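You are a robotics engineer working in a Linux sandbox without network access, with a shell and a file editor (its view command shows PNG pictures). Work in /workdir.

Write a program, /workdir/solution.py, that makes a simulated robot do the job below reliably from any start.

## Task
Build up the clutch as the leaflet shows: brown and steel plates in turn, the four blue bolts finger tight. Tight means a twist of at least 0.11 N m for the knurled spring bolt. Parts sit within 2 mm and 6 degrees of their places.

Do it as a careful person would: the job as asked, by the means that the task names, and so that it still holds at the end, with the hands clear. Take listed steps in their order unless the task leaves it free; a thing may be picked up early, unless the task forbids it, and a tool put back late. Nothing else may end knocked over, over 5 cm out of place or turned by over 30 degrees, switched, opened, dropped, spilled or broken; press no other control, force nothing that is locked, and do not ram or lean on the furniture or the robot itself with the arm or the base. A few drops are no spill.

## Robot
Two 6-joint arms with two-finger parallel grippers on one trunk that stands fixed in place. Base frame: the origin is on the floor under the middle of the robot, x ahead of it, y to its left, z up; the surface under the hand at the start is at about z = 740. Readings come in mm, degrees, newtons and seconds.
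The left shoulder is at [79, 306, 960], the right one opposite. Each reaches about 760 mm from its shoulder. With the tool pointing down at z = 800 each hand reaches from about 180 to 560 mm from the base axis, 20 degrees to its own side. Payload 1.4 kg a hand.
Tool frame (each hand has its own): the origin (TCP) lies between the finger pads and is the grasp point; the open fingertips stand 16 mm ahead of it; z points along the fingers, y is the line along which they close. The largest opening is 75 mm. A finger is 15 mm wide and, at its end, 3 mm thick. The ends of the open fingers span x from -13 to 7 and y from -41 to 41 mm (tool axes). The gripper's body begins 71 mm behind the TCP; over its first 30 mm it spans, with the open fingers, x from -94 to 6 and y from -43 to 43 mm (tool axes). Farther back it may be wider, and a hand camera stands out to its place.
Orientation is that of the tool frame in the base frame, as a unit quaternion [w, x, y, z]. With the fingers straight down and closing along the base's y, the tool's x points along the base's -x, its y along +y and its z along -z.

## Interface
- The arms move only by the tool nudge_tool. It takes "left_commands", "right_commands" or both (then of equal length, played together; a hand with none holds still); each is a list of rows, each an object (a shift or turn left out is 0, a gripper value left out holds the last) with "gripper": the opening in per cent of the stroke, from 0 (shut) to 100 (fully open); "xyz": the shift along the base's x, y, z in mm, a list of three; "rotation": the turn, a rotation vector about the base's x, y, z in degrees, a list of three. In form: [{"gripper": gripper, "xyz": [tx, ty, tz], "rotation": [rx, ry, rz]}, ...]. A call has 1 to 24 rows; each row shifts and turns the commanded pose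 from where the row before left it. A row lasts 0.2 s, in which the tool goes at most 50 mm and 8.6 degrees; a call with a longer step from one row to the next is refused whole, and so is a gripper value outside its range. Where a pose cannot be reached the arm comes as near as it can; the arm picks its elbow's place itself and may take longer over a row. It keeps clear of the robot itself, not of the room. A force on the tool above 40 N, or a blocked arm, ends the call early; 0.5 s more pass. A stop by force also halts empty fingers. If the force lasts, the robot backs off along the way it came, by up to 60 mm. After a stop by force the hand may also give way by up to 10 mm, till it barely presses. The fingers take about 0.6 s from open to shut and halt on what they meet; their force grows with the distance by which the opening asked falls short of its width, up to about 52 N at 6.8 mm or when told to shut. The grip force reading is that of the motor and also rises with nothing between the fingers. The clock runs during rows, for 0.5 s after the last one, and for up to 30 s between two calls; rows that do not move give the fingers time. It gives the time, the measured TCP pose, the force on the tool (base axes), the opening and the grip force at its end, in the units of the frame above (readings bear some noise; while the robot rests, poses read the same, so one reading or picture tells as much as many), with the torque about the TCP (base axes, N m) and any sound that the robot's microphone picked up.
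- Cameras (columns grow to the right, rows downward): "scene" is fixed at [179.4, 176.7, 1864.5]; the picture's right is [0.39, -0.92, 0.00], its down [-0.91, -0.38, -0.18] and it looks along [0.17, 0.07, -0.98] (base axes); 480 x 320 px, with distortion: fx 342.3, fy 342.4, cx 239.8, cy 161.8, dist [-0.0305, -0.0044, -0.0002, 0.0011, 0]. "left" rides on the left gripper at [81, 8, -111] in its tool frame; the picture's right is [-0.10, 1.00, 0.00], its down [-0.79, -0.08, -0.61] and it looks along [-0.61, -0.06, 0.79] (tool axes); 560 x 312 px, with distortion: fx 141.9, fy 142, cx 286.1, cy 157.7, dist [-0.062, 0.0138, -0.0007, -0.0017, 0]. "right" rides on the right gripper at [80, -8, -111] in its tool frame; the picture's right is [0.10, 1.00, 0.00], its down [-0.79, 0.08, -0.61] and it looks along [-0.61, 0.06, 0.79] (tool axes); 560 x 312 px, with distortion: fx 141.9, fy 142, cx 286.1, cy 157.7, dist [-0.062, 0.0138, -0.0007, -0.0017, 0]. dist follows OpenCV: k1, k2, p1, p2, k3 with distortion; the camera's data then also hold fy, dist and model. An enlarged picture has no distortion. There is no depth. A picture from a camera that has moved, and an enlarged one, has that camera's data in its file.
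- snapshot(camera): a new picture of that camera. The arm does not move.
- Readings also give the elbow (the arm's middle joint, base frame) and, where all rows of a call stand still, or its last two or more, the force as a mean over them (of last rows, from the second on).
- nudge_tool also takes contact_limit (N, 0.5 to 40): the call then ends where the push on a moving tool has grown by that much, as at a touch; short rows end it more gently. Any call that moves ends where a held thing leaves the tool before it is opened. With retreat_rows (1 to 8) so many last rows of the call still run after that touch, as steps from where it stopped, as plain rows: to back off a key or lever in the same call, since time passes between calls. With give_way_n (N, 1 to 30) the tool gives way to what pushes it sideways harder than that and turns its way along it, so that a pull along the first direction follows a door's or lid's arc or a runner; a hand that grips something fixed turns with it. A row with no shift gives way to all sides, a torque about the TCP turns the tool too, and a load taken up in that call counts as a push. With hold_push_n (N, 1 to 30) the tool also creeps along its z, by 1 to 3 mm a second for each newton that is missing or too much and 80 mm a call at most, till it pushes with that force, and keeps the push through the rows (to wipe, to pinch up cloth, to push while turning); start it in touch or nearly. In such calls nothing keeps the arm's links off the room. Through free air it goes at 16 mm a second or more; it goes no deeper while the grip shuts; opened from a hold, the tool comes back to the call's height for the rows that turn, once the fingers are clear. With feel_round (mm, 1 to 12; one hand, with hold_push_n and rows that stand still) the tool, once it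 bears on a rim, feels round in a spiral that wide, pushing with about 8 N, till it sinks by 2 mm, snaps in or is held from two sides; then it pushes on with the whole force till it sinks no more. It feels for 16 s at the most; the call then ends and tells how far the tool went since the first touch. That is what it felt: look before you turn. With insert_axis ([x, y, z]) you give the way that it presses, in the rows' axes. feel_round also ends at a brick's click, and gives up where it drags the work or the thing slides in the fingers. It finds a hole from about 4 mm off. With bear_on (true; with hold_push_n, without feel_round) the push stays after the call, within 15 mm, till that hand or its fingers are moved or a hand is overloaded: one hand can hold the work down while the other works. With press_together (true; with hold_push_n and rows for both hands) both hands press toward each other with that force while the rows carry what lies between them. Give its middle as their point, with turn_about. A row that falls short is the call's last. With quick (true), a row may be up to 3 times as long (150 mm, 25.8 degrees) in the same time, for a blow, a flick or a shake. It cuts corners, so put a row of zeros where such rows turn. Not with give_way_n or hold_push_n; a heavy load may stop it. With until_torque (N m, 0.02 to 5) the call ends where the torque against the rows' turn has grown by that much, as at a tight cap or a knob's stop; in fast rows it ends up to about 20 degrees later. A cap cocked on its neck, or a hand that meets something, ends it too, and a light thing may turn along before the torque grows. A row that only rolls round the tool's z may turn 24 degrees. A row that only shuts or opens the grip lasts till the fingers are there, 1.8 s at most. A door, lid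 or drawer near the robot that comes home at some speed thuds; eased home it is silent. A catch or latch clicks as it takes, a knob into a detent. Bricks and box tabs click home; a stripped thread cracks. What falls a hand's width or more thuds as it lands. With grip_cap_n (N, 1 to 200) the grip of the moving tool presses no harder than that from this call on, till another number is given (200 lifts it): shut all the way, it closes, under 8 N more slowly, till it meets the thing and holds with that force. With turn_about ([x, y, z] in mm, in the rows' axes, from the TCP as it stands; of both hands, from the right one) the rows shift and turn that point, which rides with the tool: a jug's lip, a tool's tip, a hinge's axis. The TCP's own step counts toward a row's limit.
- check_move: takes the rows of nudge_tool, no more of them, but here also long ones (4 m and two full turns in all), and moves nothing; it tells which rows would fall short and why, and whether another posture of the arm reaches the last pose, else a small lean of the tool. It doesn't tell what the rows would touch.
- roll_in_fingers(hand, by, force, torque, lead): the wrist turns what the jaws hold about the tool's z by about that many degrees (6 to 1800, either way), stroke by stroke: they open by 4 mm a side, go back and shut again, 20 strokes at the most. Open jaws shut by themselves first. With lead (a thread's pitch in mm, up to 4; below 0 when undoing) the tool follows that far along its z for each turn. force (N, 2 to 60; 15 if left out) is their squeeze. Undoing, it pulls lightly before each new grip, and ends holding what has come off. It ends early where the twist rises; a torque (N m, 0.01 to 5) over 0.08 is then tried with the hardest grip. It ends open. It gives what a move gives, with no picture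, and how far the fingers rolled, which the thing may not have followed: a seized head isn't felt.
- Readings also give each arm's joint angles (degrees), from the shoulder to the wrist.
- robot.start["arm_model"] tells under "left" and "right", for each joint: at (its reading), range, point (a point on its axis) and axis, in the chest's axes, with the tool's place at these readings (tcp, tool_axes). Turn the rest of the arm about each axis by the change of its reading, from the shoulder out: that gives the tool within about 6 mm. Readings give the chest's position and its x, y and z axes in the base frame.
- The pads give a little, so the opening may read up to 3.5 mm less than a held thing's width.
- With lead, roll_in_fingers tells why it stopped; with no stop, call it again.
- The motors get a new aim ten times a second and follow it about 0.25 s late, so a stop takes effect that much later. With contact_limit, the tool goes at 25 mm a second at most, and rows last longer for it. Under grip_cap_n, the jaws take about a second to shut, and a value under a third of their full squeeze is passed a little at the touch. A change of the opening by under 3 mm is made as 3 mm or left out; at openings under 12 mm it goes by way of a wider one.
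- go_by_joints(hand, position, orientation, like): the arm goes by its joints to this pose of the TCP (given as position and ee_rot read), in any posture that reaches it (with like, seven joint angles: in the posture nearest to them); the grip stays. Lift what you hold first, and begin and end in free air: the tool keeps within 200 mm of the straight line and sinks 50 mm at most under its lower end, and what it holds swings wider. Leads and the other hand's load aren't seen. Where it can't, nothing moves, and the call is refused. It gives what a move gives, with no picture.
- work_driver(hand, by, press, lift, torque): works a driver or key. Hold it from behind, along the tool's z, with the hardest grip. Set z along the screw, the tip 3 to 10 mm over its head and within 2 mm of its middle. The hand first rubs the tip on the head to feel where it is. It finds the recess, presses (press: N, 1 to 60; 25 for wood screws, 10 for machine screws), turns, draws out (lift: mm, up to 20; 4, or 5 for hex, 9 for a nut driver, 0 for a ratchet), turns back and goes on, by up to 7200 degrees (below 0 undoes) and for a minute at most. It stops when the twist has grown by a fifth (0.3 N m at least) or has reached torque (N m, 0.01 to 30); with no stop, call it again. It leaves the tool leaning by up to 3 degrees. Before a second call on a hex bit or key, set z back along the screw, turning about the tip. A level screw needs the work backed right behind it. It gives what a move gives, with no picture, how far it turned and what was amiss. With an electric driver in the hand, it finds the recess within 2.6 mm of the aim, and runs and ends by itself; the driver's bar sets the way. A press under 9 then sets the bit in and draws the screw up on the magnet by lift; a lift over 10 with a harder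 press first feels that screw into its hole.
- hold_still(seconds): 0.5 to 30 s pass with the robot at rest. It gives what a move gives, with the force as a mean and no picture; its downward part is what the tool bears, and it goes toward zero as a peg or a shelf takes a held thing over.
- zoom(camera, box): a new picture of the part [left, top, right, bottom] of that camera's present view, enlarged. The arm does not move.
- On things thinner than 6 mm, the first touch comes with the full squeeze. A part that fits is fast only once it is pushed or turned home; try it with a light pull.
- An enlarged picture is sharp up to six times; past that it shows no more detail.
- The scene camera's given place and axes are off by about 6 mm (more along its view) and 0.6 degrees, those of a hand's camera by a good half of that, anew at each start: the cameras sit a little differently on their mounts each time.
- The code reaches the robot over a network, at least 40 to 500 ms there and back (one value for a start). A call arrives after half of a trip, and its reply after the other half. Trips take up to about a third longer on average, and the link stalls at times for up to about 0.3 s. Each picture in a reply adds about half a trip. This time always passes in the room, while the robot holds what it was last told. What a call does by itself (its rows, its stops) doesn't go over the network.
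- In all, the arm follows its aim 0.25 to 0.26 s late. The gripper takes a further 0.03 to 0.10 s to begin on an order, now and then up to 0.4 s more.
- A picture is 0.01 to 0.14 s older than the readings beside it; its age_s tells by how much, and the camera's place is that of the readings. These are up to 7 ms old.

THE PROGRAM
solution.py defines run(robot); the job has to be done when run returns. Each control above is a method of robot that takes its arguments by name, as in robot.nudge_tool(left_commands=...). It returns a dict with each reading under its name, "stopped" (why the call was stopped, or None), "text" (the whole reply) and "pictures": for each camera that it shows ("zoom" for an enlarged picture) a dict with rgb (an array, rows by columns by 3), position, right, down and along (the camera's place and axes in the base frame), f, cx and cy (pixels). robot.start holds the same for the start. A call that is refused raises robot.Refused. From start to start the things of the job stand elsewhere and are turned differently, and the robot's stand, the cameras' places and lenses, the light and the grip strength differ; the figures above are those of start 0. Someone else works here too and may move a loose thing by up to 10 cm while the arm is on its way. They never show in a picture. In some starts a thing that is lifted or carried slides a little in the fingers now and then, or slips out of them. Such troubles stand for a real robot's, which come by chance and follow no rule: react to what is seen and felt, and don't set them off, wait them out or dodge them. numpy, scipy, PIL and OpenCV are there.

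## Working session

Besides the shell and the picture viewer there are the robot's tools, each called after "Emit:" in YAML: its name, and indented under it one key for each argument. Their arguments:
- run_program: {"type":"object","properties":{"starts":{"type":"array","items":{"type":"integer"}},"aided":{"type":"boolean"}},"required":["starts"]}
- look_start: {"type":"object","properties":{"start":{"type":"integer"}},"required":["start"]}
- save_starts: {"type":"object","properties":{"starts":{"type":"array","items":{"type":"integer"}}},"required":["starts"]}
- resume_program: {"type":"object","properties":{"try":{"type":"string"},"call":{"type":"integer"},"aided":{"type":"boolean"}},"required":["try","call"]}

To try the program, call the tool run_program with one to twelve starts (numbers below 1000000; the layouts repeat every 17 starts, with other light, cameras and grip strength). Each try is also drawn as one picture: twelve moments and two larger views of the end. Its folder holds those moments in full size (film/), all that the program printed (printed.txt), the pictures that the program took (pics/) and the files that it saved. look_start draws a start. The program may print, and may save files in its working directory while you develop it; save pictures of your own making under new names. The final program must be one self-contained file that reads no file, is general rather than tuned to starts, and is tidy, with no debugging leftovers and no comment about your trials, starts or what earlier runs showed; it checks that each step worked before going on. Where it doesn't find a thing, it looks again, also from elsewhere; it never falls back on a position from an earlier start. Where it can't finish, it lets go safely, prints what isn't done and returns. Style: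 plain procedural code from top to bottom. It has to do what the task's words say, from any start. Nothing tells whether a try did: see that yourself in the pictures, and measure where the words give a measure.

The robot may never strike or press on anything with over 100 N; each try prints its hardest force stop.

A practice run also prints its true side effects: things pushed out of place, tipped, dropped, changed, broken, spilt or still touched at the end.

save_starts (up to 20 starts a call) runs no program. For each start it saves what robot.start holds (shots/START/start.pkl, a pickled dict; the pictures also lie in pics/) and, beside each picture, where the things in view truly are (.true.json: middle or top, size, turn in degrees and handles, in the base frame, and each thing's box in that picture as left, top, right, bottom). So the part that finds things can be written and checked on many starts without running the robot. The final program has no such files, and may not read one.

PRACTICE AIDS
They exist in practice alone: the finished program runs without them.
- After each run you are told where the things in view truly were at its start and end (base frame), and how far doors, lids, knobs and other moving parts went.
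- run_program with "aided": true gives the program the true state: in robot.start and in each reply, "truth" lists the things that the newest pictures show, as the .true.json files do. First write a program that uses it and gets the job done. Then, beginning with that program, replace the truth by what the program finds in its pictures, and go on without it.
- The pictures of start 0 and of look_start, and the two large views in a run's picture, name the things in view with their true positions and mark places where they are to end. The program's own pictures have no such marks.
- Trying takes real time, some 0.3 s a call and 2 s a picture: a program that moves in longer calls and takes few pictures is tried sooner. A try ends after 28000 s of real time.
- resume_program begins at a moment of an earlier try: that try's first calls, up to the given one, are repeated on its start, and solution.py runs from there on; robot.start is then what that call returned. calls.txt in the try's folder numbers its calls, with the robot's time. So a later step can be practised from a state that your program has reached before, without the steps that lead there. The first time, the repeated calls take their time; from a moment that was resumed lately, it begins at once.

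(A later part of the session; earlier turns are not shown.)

```bash
cd /workdir; cat src/c_arm* src/d_shapes*
```

```text
# ---------------------------------------------------------------- the arm's kinematics

SIDE = {"left": 1.0, "right": -1.0}
BUILDER, HELPER = "left", "right"
TCP = np.array([44.1, 0.0, 166.5])
FOREARM = np.hypot(245.0, 60.0)


def shoulder(hand):
    return np.array([60.0, 300.0 * SIDE[hand], 960.4])


def forward(hand, q):
    s = SIDE[hand]
    R = rot(2, -s * q[0])
    p = shoulder(hand) + R @ [20.0, 0, 0]
    for angle, link in zip(q[1:4], ([0, 0, 264.0], [-60.0, 0, 245.0], [0, 0, 74.2])):
        R = R @ rot(1, angle)
        p = p + R @ link
    R = R @ rot(0, -s * (q[4] - 90)) @ rot(2, -s * q[5])
    return frame(p + R @ TCP, R)


def inverse(hand, T):
    """Joint angles for a tool pose, or None beyond the arm's length."""
    s = SIDE[hand]
    wrist = T[:3, 3] - T[:3, :3] @ TCP - shoulder(hand)
    heading = np.degrees(np.arctan2(wrist[1], wrist[0]))
    R = rot(2, -heading) @ T[:3, :3]
    pitch = np.degrees(np.arctan2(R[0, 2], R[2, 2])) % 360
    swing = np.degrees(np.arcsin(np.clip(-R[1, 2], -1, 1)))
    roll = np.degrees(np.arctan2(R[1, 0], R[1, 1]))
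    x, _, z = rot(2, -heading) @ wrist - rot(1, pitch) @ [0, 0, 74.2] - [20.0, 0, 0]
    cosine = (x * x + z * z - 264.0 ** 2 - FOREARM ** 2) / (2 * 264.0 * FOREARM)
    if abs(cosine) > 1:
        return None
    bend = np.arccos(cosine)
    upper = np.degrees(np.arctan2(x, z) - np.arctan2(FOREARM * np.sin(bend), 264.0 + FOREARM * np.cos(bend)))
    elbow = np.degrees(bend + np.arctan2(60.0, 245.0))
    return np.array([-s * heading, upper, elbow, pitch - upper - elbow, 90 - s * swing, -s * roll])


# ---------------------------------------------------------------- the parts' shapes (mm)
# A part's frame has z along its axis and its origin at its lowest point; a bolt's is under its head.

TABLE = 740.0
POSTS = [polar(27.0, a)[:2] for a in (45, 135, 225, 315)]
POST_TOP, HUB_TOP, RIM_TOP, NUT_TOP = 66.0, 50.1, 54.0, 36.0

RIM_HALF = np.vstack([line([65.6, 1, RIM_TOP], [64.11, 14.1, RIM_TOP], LIGHT), line([63.85, 15.09, RIM_TOP], [61.9, 14.65, RIM_TOP], LIGHT, 0.65),
                      line([61.87, 13.6, RIM_TOP], [63.24, 1, RIM_TOP], LIGHT)])
BASKET_RIM = repeated(np.vstack([RIM_HALF, RIM_HALF * [1, -1, 1, -1, 1, -1, 1, 1, 1]]), 8, 22.5)
BASKET_HUB = np.vstack([arc(40.0, HUB_TOP, -LIGHT), repeated(arc(43.65, HUB_TOP, LIGHT, start=11, end=19), 12)])
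BASKET_SOLIDS = [((0, 0), 63, 65.5, 10, RIM_TOP), ((0, 0), 40, 43.5, 20, HUB_TOP), ((0, 0), 0, 11.5, 20, NUT_TOP)]
BASKET_SOLIDS += [(centre, 0, 5, 20, POST_TOP - 0.6) for centre in POSTS]
BROWN_PLATE = np.vstack([
    repeated(np.vstack([arc(59.3, 3, BROWN, start=2, end=13, step=4), arc(47.56, 3, -BROWN, start=2, end=13, step=4),
                        line([48, 0.86, 3], [57, 0.86, 3], BROWN, 4.5), line([57, -0.86, 3], [48, -0.86, 3], BROWN, 4.5)]), 24),
    repeated(np.vstack([line([65, -5, 3], [65, 5, 3], PALE), line([60, -6, 3], [64.3, -6, 3], PALE, 0.8),
                        line([64.3, 6, 3], [60, 6, 3], PALE, 0.8)]), 8)])
STEEL_PLATE = np.vstack([
    arc(59, 2, LIGHT, step=2),
    repeated(np.vstack([arc(45.87, 2, -LIGHT, start=6, end=24), line([43.27, 2.4, 2], [43.27, -2.4, 2], LIGHT),
                        line([43.4, -3.13, 2], [45.2, -3.13, 2], LIGHT, 0.6), line([45.2, 3.13, 2], [43.4, 3.13, 2], LIGHT, 0.6)]), 12)])


def moved(edges, T):
    return np.c_[apply(T, edges[:, :3]), edges[:, 3:6] @ T[:3, :3].T, edges[:, 6:]]


def placed(shape, T, eye):
    """Edge samples of a shape that stands at T."""
    return moved(shape(apply(inv(T), eye)), T)


def post_top(eye, centre):
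    return np.vstack([far_arc(3.02, 65.52, -LIGHT, eye, centre, step=0.8), near_arc(3.17, POST_TOP, -LIGHT, eye, centre, 40, 0.8),
                      far_arc(4.8, POST_TOP, LIGHT, eye, centre, 40, 0.8), near_arc(5.03, 65.6, LIGHT, eye, centre, 90)])


def basket_shape(eye, solids=BASKET_SOLIDS, covered=False):
    """What shows of the basket with these solids in it, and of the pressure plate that covers it."""
    edges = [BASKET_RIM, BASKET_HUB] + [post_top(eye, centre) for centre in POSTS]
    edges = np.vstack(edges + ([placed(red_shape, flat(0, 0, 35), eye)] if covered else []))
    return edges[~behind_solids(edges[:, :3], eye, solids)]


def brown_shape(eye):
    return BROWN_PLATE


def rough_brown_shape(eye):
    return np.vstack([arc(59.6, 3, BROWN, step=3), arc(47.3, 3, -BROWN, step=3)])


def steel_shape(eye):
    return STEEL_PLATE


def red_shape(eye):
    edges = np.vstack([far_arc(58, 20, RED, eye, half=95, step=2), near_arc(58, 20, LIGHT, eye, half=70, step=2),
                       repeated(arc(9.38, 20, -LIGHT, (27, 0)), 4, 45)])
    edges = edges[~behind_tube(edges[:, :3], eye, 13, 20, 35)]
    return np.vstack([edges, arc(6.66, 33.8, -LIGHT, step=1), near_arc(11.9, 33.8, LIGHT, eye),
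                      far_arc(11.9, 33.8, ANY, eye), flanks(11.9, 21, 33, ANY, eye)])


def rod_shape(eye):
    return np.vstack([arc(3.12, 36, LIGHT, step=0.5), flanks(4.0, 1.5, 34, ANY, eye, step=0.7), near_arc(4.0, 0.9, ANY, eye, step=0.4)])


def standing_rod_shape(eye):
    return np.vstack([arc(3.12, 36, LIGHT, step=0.5), flanks(4.0, 16, 34, NOT_GREEN, eye, step=0.7), near_arc(7.71, 13.6, LIGHT, eye),
                      flanks(7.84, 1, 11, -LIGHT, eye), near_arc(7.84, 0.25, -LIGHT, eye, half=80)])


def pusher_shape(eye, against=ANY):
    flange = np.vstack([far_arc(12.77, 8.91, against, eye), near_arc(12.77, 6.34, against, eye, half=85), near_arc(12.57, 8.91, LIGHT, eye, half=60)])
    foot = np.vstack([near_arc(8.39, 0.17, against, eye, half=85, step=0.7), flanks(8.39, 0.8, 5, against, eye, step=0.7)])
    return np.vstack([flange[~behind_tube(flange[:, :3], eye, 6.8, 9, 21.5)], foot[~behind_tube(foot[:, :3], eye, 13.6, 6.4, 9.2)],
                      near_arc(4.31, 20.97, LIGHT, eye, half=110, step=0.7), near_arc(5.72, 19.4, LIGHT, eye, step=0.7),
                      flanks(5.72, 10, 18.5, -LIGHT, eye, step=0.7), near_arc(5.72, 8.94, -LIGHT, eye, half=80, step=0.7)])


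def standing_pusher_shape(eye):
    return pusher_shape(eye, NOT_GREEN)


def ring_shape(eye, top, on_tray):
    """A small flat ring.  From low down only its face stands out, without the chamfers."""
    if eye[2] < 0.55 * np.hypot(*eye[:2]):
        face = [arc(12.62, top, WARM, step=1), near_arc(6.7, top, -WARM, eye, half=90)]
        return np.vstack(face + [flanks(13, 0.3, top - 0.3, NOT_GREEN, eye, step=0.12)] * on_tray)
    if on_tray:
        return np.vstack([far_arc(12.97, top - 0.2, NOT_GREEN, eye), near_arc(12.97, 0.3, NOT_GREEN, eye, half=85),
                          near_arc(6.35, top - 0.2, -NOT_GREEN, eye, half=85)])
    return np.vstack([far_arc(12.77, top + 0.1, WARM, eye), near_arc(12.77, top - 0.2, WARM, eye, half=85), near_arc(6.45, top, -WARM, eye, half=85)])


def bearing_shape(eye):
    return ring_shape(eye, 2.0, False)


def lying_bearing_shape(eye):
    """From low down its bright chamfer makes the face look too wide, so the wall and the foot count most."""
    if eye[2] >= 0.55 * np.hypot(*eye[:2]):
        return bearing_shape(eye)
    return np.vstack([near_arc(12.7, 1.9, WARM, eye, half=60, step=1.5), far_arc(12.9, 2.0, WARM, eye, half=88),
                      near_arc(12.9, 0.1, BRASS, eye, half=88), near_arc(6.6, 2.0, -WARM, eye, half=60, step=1.5),
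                      flanks(13, 0.3, 1.8, BRASS, eye, step=0.06)])


def washer_shape(eye):
    return ring_shape(eye, 1.5, False)


def lying_washer_shape(eye):
    return ring_shape(eye, 1.5, True)


def spring_shape(eye):
    """Both edges of the lit side of the wire, where no nearer coil covers them."""
    turns = np.arange(0.5, 252) / 36
    angle = 2 * np.pi * turns
    wire = np.c_[7.21 * np.cos(angle), 7.21 * np.sin(angle), np.interp(turns, [0, 1, 6, 7], [1.73, 4.27, 27.32, 29.6])]
    tangent = np.c_[-np.sin(angle), np.cos(angle), np.full(len(angle), 0.09)]
    distance = np.linalg.norm(wire - eye, axis=1)
    sight = (wire - eye) / distance[:, None]
    across = np.cross(sight, tangent)
    size = np.linalg.norm(across, axis=1)
    nearer_coil = (np.abs(angle[:, None] - angle) > 1.2) & (distance < distance[:, None])
    edges = []
    for side in (1, -1):
        outward = side * across / size[:, None]
        beside = wire + outward - eye
        beside /= np.linalg.norm(beside, axis=1)[:, None]
        gap = np.sqrt(np.maximum(0, 1 - (beside @ sight.T) ** 2)) * distance
        clear = ~((gap < 1.4) & nearer_coil).any(1) & (size > 0.5)
        edge = wire + (0.63 + 0.46 * outward[:, 2:] - 0.25 * outward[:, 2:] ** 2) * outward
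        edges.append(np.c_[edge, side * tangent, np.tile(LIGHT, (len(wire), 1))][clear])
    return np.vstack(edges)


def bolt_shape(eye):
    return np.vstack([near_arc(8.89, 10.8, LIGHT, eye, half=80), far_arc(9.19, 10.8, BLUE, eye, half=60),
                      near_arc(9.83, -0.1, BLUE, eye, half=80), flanks(9.83, 1.5, 9.5, BLUE, eye, step=0.7)])


def turned_shape(eye, solids, colours):
    """The outline of a part made of coaxial cylinders, seen from any side.  Edges in front of the part itself take any contrast."""
    edges = []
    for (_, _, radius, low, high), colour in zip(solids, colours):
        near = np.degrees(np.arccos(radius / max(radius, np.hypot(*eye[:2]))))
        edges.append(flanks(radius, low + 0.8, high - 0.8, colour, eye))
        for z, outward in ((low, -1), (high, 1)):
            side = np.sign(eye[2] - z)
            rim, half = (far_arc, 180 - near) if side == outward else (near_arc, near)
            edges.append(rim(radius - 0.3, z - 0.2 * outward, side * colour, eye, half=half, step=radius / 12))
    edges = np.vstack(edges)
    cores = [(centre, 0, radius - 1.3, low + 0.4, high - 0.4) for centre, _, radius, low, high in solids]
    edges[behind_solids(edges[:, :3], 2 * edges[:, :3] - eye, cores), 6:] = ANY
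    return edges[~behind_solids(edges[:, :3], eye, cores)]


def tray_outline(half_length, half_width, low, high, colour, eye):
    """A tray with rounded corners: its foot on the sides that face the eye, its rim on the others."""
    sides = []
    for k, (a, b) in enumerate([(half_length, half_width), (half_width, half_length)] * 2):
        side = np.vstack([line([a, 12.8 - b, 0], [a, b - 12.8, 0], colour, 2.0), arc(12.8, 0, colour, (a - 12.8, b - 12.8), 0, 90, 2.0)])
        sides.append(moved(side, flat(0, 0, 0, 90 * k)))
    edges = np.vstack(sides)
    edges[:, 2] = np.where(((eye - edges[:, :3])[:, :2] * np.c_[edges[:, 4], -edges[:, 3]]).sum(1) > 0, low, high)
    return edges


def green_tray_shape(eye):
    return tray_outline(69.8, 109.6, 2.07, 11.13, GREEN, eye)


def near_tray_shape(eye):
    """Faint colour weights keep the shading inside the tray from counting as its outline."""
    return tray_outline(69.8, 109.6, 2.07, 11.13, 0.35 * GREEN, eye)


FINGER_END = 16.0
FINGER_DEPTHS = [-71.0, -28.0, -12.0, 0.0, 16.0]
FINGER_THICKNESS = [26.0, 13.8, 7.3, 5.4, 2.4]
FINGER_BACK = [-70.0, -38.0, -26.0, -16.0, -5.5]
FINGER_FRONT = 6.5


def finger_shape(opening):
    """Outline of the open fingers as their own camera sees it, in the tool frame."""
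    y = opening / 2
    one = np.vstack([line((6.3, y + 0.8, 16), (6.3, y + 1.6, 16), LIGHT, 0.12), line((6.92, y + 2.56, 14.5), (6.46, y + 5.4, 0), LIGHT, 0.9),
                     line((6.85, y + 7.34, -12), (7.06, y + 13.84, -28), LIGHT, 1.0), line((-27.3, y, -14), (-18.5, y, 0), LIGHT, 1.4)])
    return np.vstack([one, one * [1, -1, 1, -1, 1, -1, 1, 1, 1]])


def in_fingers(points, opening, margin=0.0):
    """Which points of the tool frame lie inside a finger."""
    x, beyond, z = points[..., 0], np.abs(points[..., 1]) - opening / 2, points[..., 2]
    return ((z < FINGER_END + margin) & (beyond > -margin) & (beyond < np.interp(z, FINGER_DEPTHS, FINGER_THICKNESS) + margin)
            & (x < FINGER_FRONT + margin) & (x > np.interp(z, FINGER_DEPTHS, FINGER_BACK) - margin))


# ---------------------------------------------------------------- the parts and how they are held
# shape, bare, rough: its edges where it is laid out, anywhere else, and for a first search; rest: its height over the table
# as it is laid out; sure: how much of its outline has to show; width: between the fingers; gap: more opening on the way in;
# offset: of the grip from the axis; tip and touch: heights of the fingertips and of the pads' contact; headings: (first,
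# step) of the hand against the part; period: of its turn in the basket; loose: how far it may shift as it is gripped;
# mouth: its height in the basket where it first meets its guide; need: how far below that it is surely guided; extra: how
# much farther it is lowered; stands: the parts on whose places it can be set down; tilts: how it may lie after a fall.

def kind_of(name, shape, solids, rest, **more):
    solids = [((0, 0), *solid) for solid in solids]
    return {"name": name, "shape": shape, "rough": shape, "solids": solids, "rest": rest, "sure": 0.7, "period": 0, "yaws": (0,),
            "radius": max(solid[2] for solid in solids), "low": min(solid[3] for solid in solids), "top": max(solid[4] for solid in solids),
            "fallen": False, **more}


def part_of(name, shape, solids, rest, width, tip, touch, mouth, need, **more):
    return {"bare": shape, "width": width, "tip": tip, "touch": touch, "mouth": mouth, "need": need, "gap": 14.0, "offset": 0.0,
            "headings": (0, 5), "loose": 1.0, "pitch": 3.0, "extra": 0.0, "tolerance": 0.9, "stands": [], "tilts": (0, 90),
            **kind_of(name, shape, solids, rest, **more)}


PLATE = {"tolerance": 1.3, "stands": ["steel plate", "brown plate"], "tilts": (0, 13, 25, 35, 44)}
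RING = {"gap": 11.0, "loose": 0.7, "stands": ["needle bearing"], "tilts": (0, 28, 45)}
KINDS = {kind["name"]: kind for kind in [
    kind_of("basket", basket_shape, [(0, 80, 0, 13), (0, 66, 13, 66)], 0.0, period=90, yaws=range(0, 90, 6)),
    kind_of("green tray", green_tray_shape, [(0, 126, 0, 12)], 0.0, period=180, yaws=range(-18, 19, 6), sure=0.6),
    part_of("brown plate", brown_shape, [(47.5, 60, 0, 3)], 11.0, 17.5, -1.5, 1.5, 54.0, -1.0, radius=65, offset=56.25,
            headings=(0, 45), period=45, yaws=range(0, 45, 5), rough=rough_brown_shape, **PLATE),
    part_of("steel plate", steel_shape, [(45, 59, 0, 2)], 11.0, 13.1, -1.8, 1.0, 52.0, -3.0, offset=52.4,
            headings=(15, 30), period=30, yaws=range(0, 30, 5), **PLATE),
    part_of("push rod", standing_rod_shape, [(0, 4, 0, 36)], 4.0, 8.0, 20.0, 28.0, NUT_TOP, 4.0, loose=0.3, extra=3.0, bare=rod_shape),
    part_of("pusher", standing_pusher_shape, [(0, 8.4, 0, 6.3), (0, 12.8, 6.3, 8.9), (0, 5.7, 8.9, 21)], 4.0, 11.5, 11.5, 16.0, 42.0, 2.5,
            gap=24.0, loose=0.6, extra=2.0, bare=pusher_shape, sure=0.75, stands=["pusher"], tilts=(0, 123, 180)),
    part_of("needle bearing", lying_bearing_shape, [(6.4, 12.8, 0, 2.2)], 11.0, 25.6, -2.8, 1.0, 57.5, 3.0,
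            extra=3.0, sure=0.86, brass=True, bare=bearing_shape, rough=bearing_shape, **RING),
    part_of("washer", lying_washer_shape, [(6.4, 12.8, 0, 1.5)], 11.0, 25.6, -2.8, 0.7, 57.5, 3.0,
            extra=2.0, sure=0.88, brass=False, bare=washer_shape, rough=washer_shape, **RING),
    part_of("pressure plate", red_shape, [(0, 58, 12, 20), (0, 38, 0, 12), (0, 12, 20, 33.8)], 4.0, 23.8, 23.0, 28.5, POST_TOP, 25.0,
            gap=16.0, period=90, yaws=range(0, 90, 10), extra=3.0, stands=PLATE["stands"], tilts=(0, 14, 27)),
    part_of("spring", spring_shape, [(0, 8.3, 0, 30.5)], 2.0, 16.5, 18.0, 25.0, POST_TOP, 13.0, yaws=range(0, 360, 60), loose=0.6,
            sure=0.66, stands=["pusher"]),
    part_of("bolt", bolt_shape, [(0, 3, -13, 0), (0, 9.9, 0, 10.8)], 18.4, 19.7, 1.5, 6.0, 79.0, 3.2, loose=0.5, pitch=1.0,
            tilts=(0, 65, 90, 115, 180)),
]}
SMALL_PARTS = ["push rod", "pusher", "needle bearing", "washer", "spring", "bolt"]

# The leaflet's steps: the part, its spot in the basket and its height there.  Springs and bolts go in crosswise.
MIDDLE = np.zeros(2)
CROSSWISE = [POSTS[k] for k in (0, 2, 1, 3)]
BOLT_LOOSE, BOLT_TIGHT = 72.6, 66.0
STEPS = [(("brown plate", "steel plate")[k % 2], MIDDLE, 29.8 + 4.6 * (k // 2) + 2.7 * (k % 2)) for k in range(7)]
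STEPS += [("push rod", MIDDLE, 6.0), ("pusher", MIDDLE, 37.0), ("needle bearing", MIDDLE, 45.7), ("washer", MIDDLE, 47.9)]
STEPS += [("pressure plate", MIDDLE, 35.0)] + [("spring", post, 37.0) for post in CROSSWISE] + [("bolt", post, BOLT_TIGHT) for post in CROSSWISE]
```

```bash
cd /workdir; cat src/e_motion* src/f_look*
```

```text
# ---------------------------------------------------------------- moving the arms
# Poses are in the frame of the readings.  That frame is off by millimetres and degrees, so each goal
# comes from a fresh picture and each move is made relative to where the hand reads now.

SIDE_STEP = np.array([0.9, 0.0, -0.8, 0.8, 1.5, 2.0])
REVERSAL = np.array([0.0, -0.8, 0.0, 1.0, 0.0, 0.0])
JOINT_LOW = np.array([-140.0, -80.0, 36.0, -82.0, 10.0, -110.0])
JOINT_HIGH = np.array([165.0, 110.0, 168.0, 82.0, 170.0, 110.0])
STROKE = 75.0
STILL = {"xyz": [0, 0, 0]}
CARRY_HEIGHT = TABLE + 100.0


def camera_pose(picture):
    axes = np.array([picture["right"], picture["down"], picture["along"]], float).T
    return frame(picture["position"], Rotation.from_matrix(axes).as_matrix())


def take_reading(bot, reply):
    bot["reply"] = reply
    for hand in SIDE:
        w, x, y, z = reply[hand + "_ee_rot"]
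        bot["pose"][hand] = frame(reply[hand + "_position"], Rotation.from_quat([x, y, z, w]).as_matrix())
        bot["opening"][hand] = reply[hand + "_opening"]


def connect(robot):
    """What the program knows.  Places are noted as the scene camera sees them; each hand sees them a little shifted."""
    pictures = robot.start["pictures"]
    bot = {"robot": robot, "lens": pictures, "pose": {"scene": camera_pose(pictures["scene"])}, "opening": {}, "held": dict.fromkeys(SIDE),
           "places": {name: [] for name in KINDS}, "shift": dict.fromkeys(pictures, np.eye(4)), "solids": list(BASKET_SOLIDS),
           "last shift": {}, "mistaken": [], "steps": list(STEPS), "fallen": None, "rails": None}
    take_reading(bot, robot.start)
    bot["given mount"] = {camera: inv(pose) @ camera_pose(pictures[camera]) for camera, pose in bot["pose"].items()}
    bot["mount"] = dict(bot["given mount"])
    return bot


def tool_rotation(yaw, lean):
    """Fingers down and leaning toward `yaw`, closing level across it."""
    return rot(2, yaw) @ rot(1, -lean) @ np.diag([-1.0, 1.0, -1.0])


def heading_of(T):
    return np.degrees(np.arctan2(-T[0, 1], T[1, 1]))


def raised(T, height, up=(0, 0, 1)):
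    return frame(height * np.asarray(up, float)) @ T


def joint_margin(hand, T):
    q = inverse(hand, T)
    return -90.0 if q is None else float(np.minimum(q - JOINT_LOW, JOINT_HIGH - q).min())


def difference(start, end):
    """Shift and rotation vector, in base axes, from one pose to another."""
    return end[:3, 3] - start[:3, 3], Rotation.from_matrix(end[:3, :3] @ start[:3, :3].T).as_rotvec(degrees=True)


def between(start, end, step=36.0):
    """Evenly spaced poses after the start, up to the end."""
    shift, turn = difference(start, end)
    count = int(max(1, np.ceil(np.linalg.norm(shift) / step), np.ceil(np.linalg.norm(turn) / 8.0)))
    return [frame(start[:3, 3] + shift * k / count, exp6(np.r_[0, 0, 0, turn * k / count])[:3, :3] @ start[:3, :3])
            for k in range(1, count + 1)]


def row_from(start, end):
    shift, turn = difference(start, end)
    return {"xyz": [round(float(v), 3) for v in shift], "rotation": [round(float(v), 4) for v in turn]}


def play(bot, hand, rows, **options):
    """Plays rows; tells why they were stopped, if they were."""
    for first in range(0, len(rows), 24):
        take_reading(bot, bot["robot"].nudge_tool(**{hand + "_commands": rows[first:first + 24]}, **options))
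        if bot["reply"]["stopped"]:
            return bot["reply"]["stopped"]
    return None


def send(bot, hand, rows, **options):
    """Plays rows.  A stop, or a part that is gone from the fingers, ends the attempt."""
    stopped, held = play(bot, hand, rows, **options), bot["held"][hand]
    if held and (bot["opening"][hand] < held["part"]["width"] - 6 or "left the tool" in str(stopped)):
        bot["held"][hand] = None
        bot["fallen"] = (held["name"], apply(inv(bot["shift"][hand]) @ bot["pose"][hand], held["pose"][:3, 3]))
        raise RuntimeError(f"the {held['name']} slipped out of the fingers")
    if stopped:
        raise RuntimeError(f"the {hand} arm stopped: {stopped}")


def grip_row(opening):
    return {"gripper": float(np.clip(100 * opening / STROKE, 0, 100))}


def rows_through(start, legs):
    poses = [start]
    for pose, step in legs:
        poses += between(poses[-1], pose, step)
    return [row_from(*pair) for pair in zip(poses, poses[1:])]


def move(bot, hand, legs, opening=None, rest=1, origin=None):
    """Goes through legs of (pose, mm per row).  A hand that presses on something is short of its aim: `origin` then
    tells where it was last sent."""
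    rows = rows_through(bot["pose"][hand] if origin is None else origin, legs) + [STILL] * rest
    if opening is not None:
        rows[0] = {**rows[0], **grip_row(opening)}
    send(bot, hand, rows)
    if np.linalg.norm((bot["pose"][hand] - legs[-1][0])[:3, 3]) > 30:
        raise RuntimeError(f"the {hand} arm fell short of its goal")


def joints_turned(hand, T, turns):
    q = inverse(hand, T)
    return T if q is None else forward(hand, q + turns)


def way_down(hand, goal, height, up=(0, 0, 1)):
    """Legs that always bring each joint to the goal from the same side, so that its friction and play repeat."""
    top = raised(goal, height, up)
    return [(joints_turned(hand, top, SIDE_STEP), 36), (top, 5), (raised(goal, 4, up), 6), (goal, 2)]


def lift(bot, hand, height, up=(0, 0, 1), origin=None):
    """Straight up, with a lead for the joints that have to reverse against their friction."""
    here = bot["pose"][hand]
    lead = joints_turned(hand, here, REVERSAL)
    move(bot, hand, [(lead, 36), (raised(lead, 16, up), 4), (raised(here, height, up), 12)], origin=origin, rest=2)


def cruise(hand, start, end):
    """Legs along the straight line, kept away from the arm's own base."""
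    nearest = min(290.0, *[np.linalg.norm(T[:2, 3] - shoulder(hand)[:2]) for T in (start, end)])
    legs = []
    for T in between(start, end, 40):
        out = np.r_[T[:2, 3] - shoulder(hand)[:2], 0]
        legs.append((frame(out * max(0.0, nearest / np.linalg.norm(out) - 1)) @ T, 48))
    return legs


def travel(bot, hand, goal, opening=None):
    """Up to carrying height, across, and down to the goal."""
    here, held = bot["pose"][hand], bot["held"][hand]
    height = CARRY_HEIGHT + FINGER_END + (held["part"]["tip"] - held["part"]["low"] if held else 0)
    start, end = [raised(T, max(0.0, height - T[2, 3])) for T in (here, raised(goal, 12))]
    legs = [(start, 36)] + cruise(hand, start, end) if np.linalg.norm((goal - here)[:2, 3]) > 25 else []
    move(bot, hand, legs + way_down(hand, goal, 12), opening, rest=2)


def park(bot, hand):
    """Takes the hand out to its own side, clear of the work and of the other arm."""
    goal = frame(shoulder(hand) + polar(290, 80 * SIDE[hand], -30), tool_rotation(80 * SIDE[hand], 0))
    if np.linalg.norm((goal - bot["pose"][hand])[:3, 3]) > 40:
        travel(bot, hand, goal)


# ---------------------------------------------------------------- taking pictures

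def outline(T, radius, low, high):
    """Points round an upright cylinder at T."""
    return apply(T, [polar(radius, a, z) for a in range(0, 360, 30) for z in (low, high)])


def covering(bot, camera, with_held=True, with_basket=True, others=()):
    """A test that tells which points are behind the camera's own fingers, what they hold, the basket or other things."""
    tool, held = bot["pose"][camera], bot["held"].get(camera)
    eye = (tool @ bot["mount"][camera])[:3, 3]
    opening = max(bot["opening"].get(camera, 0), held["part"]["width"] if held else 0)
    things = [(T, KINDS[name]["solids"]) for name, T in others]
    if held and with_held:
        things.append((tool @ held["pose"], held["part"]["solids"]))
    if with_basket:
        things += [(bot["shift"][camera] @ place, bot["solids"]) for place in bot["places"]["basket"]]

    def hidden(points):
        covered = np.zeros(len(points), bool)
        if camera in SIDE:
            start = apply(inv(tool), eye)
            rays = apply(inv(tool), points) - start
            length = np.linalg.norm(rays, axis=1)[:, None, None]
            along = 65 + np.linspace(0, 1, 30)[None, :, None] * (np.minimum(length - 2, 175) - 65)
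            covered = in_fingers(start + along * rays[:, None] / length, opening, 0.7 if with_held else 0.0).any(1)
        for T, solids in things:
            covered |= behind_solids(apply(inv(T), points), apply(inv(T), eye), solids)
        return covered
    return hidden


def pixels_of(bot, camera, points):
    """Where the points lie in the camera's plain picture, and that picture's size."""
    lens = bot["lens"][camera]
    size = np.array(lens["rgb"].shape[1::-1], float)
    seen = apply(inv(bot["pose"][camera] @ bot["mount"][camera]), points)
    seen = np.c_[np.clip(seen[:, :2] / np.maximum(seen[:, 2:], 20), -0.65 * size / lens["f"], 0.65 * size / lens["f"]), np.ones(len(seen))]
    matrix = np.array([[lens["f"], 0, lens["cx"]], [0, lens["fy"], lens["cy"]], [0, 0, 1]], float)
    return cv2.projectPoints(seen, np.zeros(3), np.zeros(3), matrix, np.array(lens["dist"], float))[0].reshape(-1, 2), size


def enlarged(bot, camera, low, high):
    picture = bot["robot"].zoom(camera=camera, box=[int(round(v)) for v in np.r_[low, high]])["pictures"]["zoom"]
    bot["pose"][camera] = camera_pose(picture) @ inv(bot["given mount"][camera])
    return {"image": picture["rgb"], "f": float(picture["f"]), "centre": np.array([picture["cx"], picture["cy"]], float),
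            "camera": bot["pose"][camera] @ bot["mount"][camera], "hidden": covering(bot, camera), "slopes": {}}


def look(bot, camera, points):
    """An enlarged picture that takes in these points."""
    pixels, size = pixels_of(bot, camera, points)
    low, high = pixels.min(0) - 4, pixels.max(0) + 4
    half = size / 2 * np.clip(((high - low) / size).max(), 1 / 6, 0.8)
    middle = np.clip((low + high) / 2, half, size - half)
    view = enlarged(bot, camera, middle - half, middle + half)
    return {**view, "image": softened(view["image"])}


def panorama(bot, camera, points):
    """The sharpest picture of these points, put together from enlarged ones; None if they are out of sight."""
    pixels, size = pixels_of(bot, camera, points)
    fields = np.unique(np.floor(6 * pixels / size), axis=0)
    tiles = [enlarged(bot, camera, field * size / 6, (field + 1) * size / 6) for field in fields if 0 <= field.min() <= field.max() < 6]
    if not tiles:
        return None
    f = np.median([tile["f"] for tile in tiles])
    corners = np.array([(corner - tile["centre"]) * f / tile["f"] for tile in tiles for corner in (0, size)])
    centre, (width, height) = -corners.min(0), np.ptp(corners, axis=0).astype(int)
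    image = np.full((height, width, 3), 90, np.uint8)
    for tile in tiles:
        scale = f / tile["f"]
        cv2.warpAffine(np.ascontiguousarray(tile["image"], np.uint8), np.c_[scale * np.eye(2), centre - scale * tile["centre"]],
                       (width, height), image, cv2.INTER_LINEAR, cv2.BORDER_TRANSPARENT)
    return {**tiles[0], "image": image, "f": f, "centre": centre}


def calibrate_mount(bot, hand):
    """Finds where the camera truly sits on the hand, from the open fingers in its picture."""
    tool, given = bot["pose"][hand], bot["given mount"][hand]
    edges = finger_shape(bot["opening"][hand])
    view = look(bot, hand, apply(tool, edges[:, :3]))
    fits = [fit_edges(view, edges, T, (5, 5, 5, 0.15, 0.15, 0.15), (10, 8, 6, 4, 3, 2, 2), tool)
            for farther in (-0.03, 0.0, 0.03) for _, T in shifted_poses(view, edges, tool @ frame(-farther * given[:3, 3]), 50, 1)]
    T, share = max(fits, key=lambda fit: fit[1], default=(tool, 0.0))
    say('mount', hand, share, log6(inv(given) @ inv(T) @ view["camera"]))
    if share > 0.45:
        bot["mount"][hand] = inv(T) @ view["camera"]
```

```bash
cd /workdir; cat src/g_find.py src/ga_fallen.py
```

```text
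# ---------------------------------------------------------------- finding things on the table

def middle_of(kind, T):
    return apply(T, [0, 0, (kind["low"] + kind["top"]) / 2])


def spots_round(middle, radius):
    """A grid of points that covers a disc of the table, as far as the arms can work there."""
    steps = np.arange(-radius, radius + 1, 16.0)
    spots = np.array([[x, y, 0] for x in steps for y in steps if np.hypot(x, y) <= radius]) + [middle[0], middle[1], TABLE]
    return spots[(spots[:, 0] > 150) & (spots[:, 0] < 820)]


def cells_of(spots, eye, fineness):
    """Splits the spots till each group looks small from the eye; gives each group's middle and half width."""
    low, high = spots.min(0), spots.max(0)
    middle, half = (low + high) / 2, (high - low).max() / 2 + 8
    if half < max(9.0, fineness * np.linalg.norm(eye - middle)):
        return [(middle, half)]
    side = spots[:, np.argmax(high - low)] < middle[np.argmax(high - low)]
    return cells_of(spots[side], eye, fineness) + cells_of(spots[~side], eye, fineness)


def proposals(view, kind, shift, spots, attitudes):
    """Poses near the spots where the picture looks like the kind in one of these attitudes over the table, each with its likeness."""
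    eye, big = view["camera"][:3, 3], kind["radius"] > 30
    detail = 0.5 if not big else 1.5 if kind["fallen"] else 1.0
    height = np.mean([middle_of(kind, attitude)[2] for attitude in attitudes])
    spots = spots[in_picture(view, project(view, apply(shift, spots)))]
    found = []
    for middle, half in cells_of(spots, apply(inv(shift), eye), 0.065 if big else 0.12) if len(spots) else []:
        patch = close_up(view, apply(shift, middle + [0, 0, height]), 1.4 * half + kind["radius"] + kind["top"] / 2 + 12, detail)
        for higher in (-14, 0, 14) if big and len(attitudes) == 1 and np.linalg.norm(eye - middle) < 350 else (0,):
            for attitude in attitudes:
                level, turned = shift @ frame(middle + attitude[:3, 3] + [0, 0, higher]), frame(R=attitude[:3, :3])
                edges = kind["rough"](apply(inv(level @ turned), eye))
                for likeness, pose in shifted_poses(patch, edges, level @ turned, 1.4 * half / detail, 4, 1.5):
                    point, origin = apply(inv(level), [pose[:3, 3], eye])
                    point = origin + (point - origin) * origin[2] / (origin[2] - point[2])
                    if np.abs(point).max() < half + 6 and likeness > 0.08:
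                        found.append((likeness, level @ frame(point) @ turned))
    poses = []
    for likeness, T in sorted(found, key=lambda pair: -pair[0]):
        if all(np.linalg.norm((T - other)[:3, 3]) > min(kind["radius"], 22) + 4 for _, other in poses):
            poses.append((likeness, T))
    return poses


def right_metal(view, kind, T):
    """The bearing and the washer are alike but for the bearing's brass, which glare may hide on its face."""
    if "brass" not in kind:
        return True
    wall = near_arc(13, kind["top"] / 2, ANY, apply(inv(T), view["camera"][:3, 3]))
    points = apply(T, np.vstack([arc(radius, kind["top"], ANY, step=3) for radius in (7, 9.5, 12)] + [wall])[:, :3])
    red, _, blue = sample(view["image"], project(view, points)[None])[0].T
    return kind["brass"] == (np.percentile((red - blue) / (red + blue + 20) * ~view["hidden"](points), 85) > 0.13)


def examine(view, kind, guess):
    """The pose of a kind that may stand near the guess, and the share of its outline that shows there."""
    distance = np.linalg.norm((guess - view["camera"])[:3, 3])
    patch = close_up(view, middle_of(kind, guess), kind["radius"] + kind["top"] / 2 + 14, max(0.3, distance / view["f"]))
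    tilt = 8 if kind["fallen"] else 1.5
    T, share = search(patch, kind["shape"], guess, (8, 8, 5, tilt, tilt, 10), 4, kind["yaws"], 0.88)
    shown = edges_in_view(view, T, visible(view, kind["shape"], T))[0]
    whole = len(shown) > 0.4 * len(kind["shape"](apply(inv(T), view["camera"][:3, 3])))
    return T, share if whole and right_metal(patch, kind, T) else 0.0


def wanted(bot, name):
    """How many of a kind should still stand on the table."""
    return 1 if "width" not in KINDS[name] else sum(step[0] == name for step in bot["steps"])


def find(bot, camera, view, names, spots, sought=None):
    """The things of these kinds that the picture shows near the spots, as (name, pose) in the frame of the readings.
    Of the sought kind a doubtful one is given if there is no sure one, unless a closer look has ruled it out."""
    shift, fits = bot["shift"][camera], []
    for name in names:
        upright = [flat(0, 0, KINDS[name]["rest"])]
        for _, guess in proposals(view, KINDS[name], shift, spots, upright)[:wanted(bot, name) + 4] if wanted(bot, name) else []:
            built_in = any(np.linalg.norm((shift @ place - guess)[:2, 3]) < 60 for place in bot["places"]["basket"])
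            if name == "basket" or not built_in:
                pose, share = examine(view, KINDS[name], guess)
                fits.append((share - KINDS[name]["sure"], name, pose))
    things = []
    for margin, name, pose in sorted(fits, key=lambda fit: -fit[0]):
        count = sum(other == name for other, _ in things)
        alone = all(np.linalg.norm((pose - T)[:2, 3]) > 14 or "green tray" in (name, other) for other, T in things)
        ruled_out = any(np.linalg.norm((shift @ T - pose)[:2, 3]) < 14 for other, T in bot["mistaken"] if other == name)
        if alone and count < wanted(bot, name) and (margin > 0 or (name == sought and margin > -0.2 and not count and not ruled_out)):
            things.append((name, pose))
    say('  find', camera, {n[:8]: (sum(t[0] == n for t in things), sorted([round(m + KINDS[n]['sure'], 2) for m, o, _ in fits if o == n])[::-1][:wanted(bot, n) + 1]) for n in names if wanted(bot, n)})
    return things


def note(bot, name, place):
    """Keeps a thing's place, in place of an older one near it; the one nearest to the builder comes first."""
    others = [T for T in bot["places"][name] if np.linalg.norm((T - place)[:2, 3]) > max(14, KINDS[name]["radius"])]
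    places = (others + [place])[-wanted(bot, name):]
    bot["places"][name] = sorted(places, key=lambda T: np.linalg.norm(T[:3, 3] - shoulder(BUILDER)))


def forget(bot, name, place):
    bot["places"][name] = sorted(bot["places"][name], key=lambda T: np.linalg.norm((T - place)[:2, 3]))[1:]


def survey(bot, camera, names, spots, sought):
    """Notes where the camera finds things of these kinds."""
    view = panorama(bot, camera, apply(bot["shift"][camera], np.vstack([spots, spots + [0, 0, 60]])))
    for name, pose in find(bot, camera, view, names, spots, sought) if view else []:
        place = inv(bot["shift"][camera]) @ pose
        note(bot, name, flat(*place[:2, 3], TABLE + KINDS[name]["rest"], yaw_of(place)))


def see_landmark(bot, hand, name, radius, more=np.zeros((0, 3))):
    """Looks at the basket or the green tray, to learn how this hand now sees the room.  Gives the picture, or None."""
    if not bot["places"][name]:
        return None
    place = bot["places"][name][0]
    guess = bot["shift"][hand] @ place
    if name == "basket":
        shape, points = lambda eye: basket_shape(eye, bot["solids"]), outline(guess, 62 + radius, 48, 72)
    else:
        shape, points = near_tray_shape, apply(guess, [[x * (70 + radius), y * (110 + radius), 6] for x in (-1, 0, 1) for y in (-1, 0, 1)])
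    view = look(bot, hand, np.vstack([points, more]))
    view["hidden"] = covering(bot, hand, with_basket=name != "basket")
    spread, yaws = (8, 8, 8, 3, 3, 3), (0,) if radius < 20 else (0, -5, 5) if radius < 45 else (0, -6, 6, -12, 12, -18, 18)
    if name == "basket" and not wanted(bot, "pressure plate"):
        pose, rough = search(view, lambda eye: basket_shape(eye, bot["solids"], True), guess, spread, radius, yaws, 0.75)
        pose, share = refit(view, shape, pose, spread, first=(4, 3)) if rough > 0.5 else (pose, rough)
    else:
        pose, share = search(view, shape, guess, spread, radius, yaws, 0.75 if name == "basket" else 0.95)
    shown = in_picture(view, project(view, apply(pose, shape(apply(inv(pose), view["camera"][:3, 3]))[:, :3]))).mean()
    draw(view, shape, pose, share, name)
    say('   ' + name, share, (log6(inv(guess) @ pose).round(2).tolist(), round(shown, 2)) if radius > 12 or share < 0.6 else '')
    if share < 0.55 or shown < 0.6:
        return None
    bot["shift"][hand] = bot["last shift"][hand, name] = pose @ inv(place)
    return {**view, "hidden": covering(bot, hand)}


def see_basket(bot, radius, more=np.zeros((0, 3))):
    view = see_landmark(bot, BUILDER, "basket", radius, more) or see_landmark(bot, BUILDER, "basket", 45, more)
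    if view is None:
        raise RuntimeError("the basket is lost from sight")
    return view


def watch_from(bot, hand, point, lower=0.0):
    """Brings the hand's camera to where it looks down on a point of the table."""
    park(bot, HELPER if hand == BUILDER else BUILDER)
    heading = np.clip(bearing_of(point, shoulder(hand)), -45, 45)
    distance = np.linalg.norm(point[:2] - shoulder(hand)[:2])
    lean = np.clip((distance - 330) / 8, 0, 25)
    reach = np.clip(distance - 40 - 1.5 * lean, 300, 510)
    travel(bot, hand, frame(shoulder(hand) + polar(reach, heading, -30 - lower), tool_rotation(heading, lean)), 0)


def survey_table(bot, name):
    """Looks for the large things, with the scene camera and then with the hands, till one of this kind is found."""
    spots = spots_round((480, 0), 800)
    for hand in SIDE:
        park(bot, hand)
    for camera, point in [("scene", None), (BUILDER, (450, 200)), (BUILDER, (400, 520)), (HELPER, (450, -100)), (BUILDER, (550, 50))]:
        names = [other for other in KINDS if other not in SMALL_PARTS and len(bot["places"][other]) < wanted(bot, other)]
        if camera in SIDE:
            watch_from(bot, camera, np.array(point, float))
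            see_landmark(bot, camera, "basket", 45)
        survey(bot, camera, names, spots if point is None else spots_round(point, 330), name if name != "basket" else None)
        if bot["places"][name]:
            return


def survey_tray(bot, name):
    """Looks for the small parts on and round the green tray, from one side after another, till one of this kind is found."""
    middle = locate(bot, "green tray")[:2, 3]
    for hand, aside in [(BUILDER, (0, 0)), (BUILDER, (60, 130)), (BUILDER, (90, -130)), (HELPER, (90, -100)), (BUILDER, (200, 0))]:
        watch_from(bot, hand, middle + aside)
        if not see_landmark(bot, hand, "green tray", 45):
            see_landmark(bot, hand, "basket", 45)
        survey(bot, hand, SMALL_PARTS, spots_round(middle + np.array([40, 0]), 290 if any(aside) else 230), name)
        if bot["places"][name]:
            return


def locate(bot, name):
    """The place of the nearest thing of this kind."""
    if not bot["places"][name]:
        (survey_tray if name in SMALL_PARTS else survey_table)(bot, name)
    if not bot["places"][name]:
        raise RuntimeError(f"no {name} is to be seen")
    return bot["places"][name][0]


# ---------------------------------------------------------------- finding a part that has fallen

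METAL = [0.5 * NOT_GREEN, 0.4 * LIGHT, -0.4 * LIGHT]
CONTRASTS = {"push rod": METAL, "pusher": METAL, "bolt": [0.5 * BLUE]}
STRIKING = ["brown plate", "steel plate", "pressure plate", "spring", "bolt"]


def lowest_of(part, T):
    return min(outline(T, outer, low, high)[:, 2].min() for _, _, outer, low, high in part["solids"])


def fallen_parts(name, tilt):
    """How a part is gripped that lies on a floor with this tilt, once for each way in which it may stand out from it."""
    part = {**KINDS[name], "fallen": True, "loose": 1.5, "pitch": 6.0, "gap": 12.0}
    if part["tip"] < 0:
        part.update(tip=0.0, press=3.0)
    if name == "pusher" and tilt > 50:
        part.update(width=25.6, touch=7.6)
    if tilt == 0 or name not in CONTRASTS:
        return [{**part, "shape": part["bare"], "rough": part["bare"] if name in SMALL_PARTS else part["rough"]}]
    colours = [[ANY if name == "bolt" and radius < 5 else colour for _, _, radius, _, _ in part["solids"]] for colour in CONTRASTS[name]]
    shapes = [lambda eye, colour=colour: turned_shape(eye, part["solids"], colour) for colour in colours]
    return [{**part, "shape": shape, "rough": shape} for shape in shapes]


def attitudes_of(part, tilt, floor):
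    """The poses of a part with this tilt that rests on a floor, with its middle over the origin."""
    directions = range(0, 360, 45 if tilt < 20 else 20) if tilt % 180 else (0,)
    poses = [frame(R=rot(2, direction) @ rot(1, tilt)) @ frame(-middle_of(part, np.eye(4))) for direction in directions]
    return [raised(T, floor - lowest_of(part, T)) for T in poses]


def accounted_for(bot, eye, part, place):
    """Whether what an eye sees at this place is a thing that stands where it was laid out or built in."""
    small, ray = part["name"] in SMALL_PARTS, middle_of(part, place) - eye
    known = [(name, T) for name in KINDS for T in bot["places"][name] if "width" in KINDS[name]]
    known += [(name, locate(bot, "basket") @ flat(*spot, height)) for name, spot, height in STEPS[:len(STEPS) - len(bot["steps"])]]
    apart = [np.linalg.norm(np.cross(middle_of(KINDS[name], T) - eye, ray)) for name, T in known if (name in SMALL_PARTS) == small]
    return min(apart, default=np.inf) / np.linalg.norm(ray) < (10 if small else 28 * (tilt_of(place) < 9))


def right_colour(view, part, pose):
    """Tells bare steel from the trays' rails and sockets, and a bolt's blue top from its underside with the shank."""
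    if part["name"] == "bolt":
        red, _, blue = sample(view["image"], project(view, outline(pose, 2, 9, 10.8))[None])[0].astype(float).T
        return tilt_of(pose) > 50 or (blue > 1.3 * red).mean() > 0.8
    if part["name"] not in ("push rod", "pusher", "washer"):
        return True
    points = np.vstack([outline(pose, (inner + outer) / 2, 0.2 * low + 0.8 * high, (low + high) / 2) for _, inner, outer, low, high in part["solids"]])
    colours = sample(view["image"], project(view, points)[None])[0].astype(float)
    return ((np.ptp(colours, axis=1) < 0.22 * colours.max(1) + 4) & (colours.max(1) > 55) & ~view["hidden"](points)).mean() > 0.7


def find_fallen(bot, hand, view, name, spots):
    """How to handle a part of this kind that lies about near the spots, and its place; None if the picture shows none."""
    back, found = inv(bot["shift"][hand]), []
    eye = apply(back, view["camera"][:3, 3])
    on_basket = np.linalg.norm(spots[:, :2] - locate(bot, "basket")[:2, 3], axis=1) < 66
    for floor, where in [(4, spots[~on_basket])] + [(48, spots[on_basket])] * (name in STRIKING):
        for tilt in KINDS[name]["tilts"]:
            for part in fallen_parts(name, tilt):
                guesses = proposals(view, part, bot["shift"][hand], where, attitudes_of(part, tilt, floor))
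                for guess in [T for _, T in guesses if not accounted_for(bot, eye, part, back @ T) and right_colour(view, part, T)][:3]:
                    pose, share = examine(view, part, guess)
                    if 0.2 < share < 0.8:
                        pose, share = max((pose, share), examine(view, part, pose), key=lambda fit: fit[1])
                    place = back @ pose
                    astray = max(0.0, abs(lowest_of(part, place) - TABLE - floor - 1) - 8)
                    leaning = abs(wrap(tilt_of(place), 90)) > 12
                    if not accounted_for(bot, eye, part, place) and right_colour(view, part, pose) and (tilt > 50) == (tilt_of(place) > 55):
                        found.append((share - 0.03 * astray - 0.07 * leaning, part, place))
    found.sort(key=lambda entry: -entry[0])
    say('  fallen', name, [(round(s, 2), (middle_of(KINDS[name], T) - [0, 0, TABLE]).round().tolist(), round(tilt_of(T))) for s, _, T in found[:8]])
    return found[0][1:] if found and found[0][0] > 0.5 else None
```

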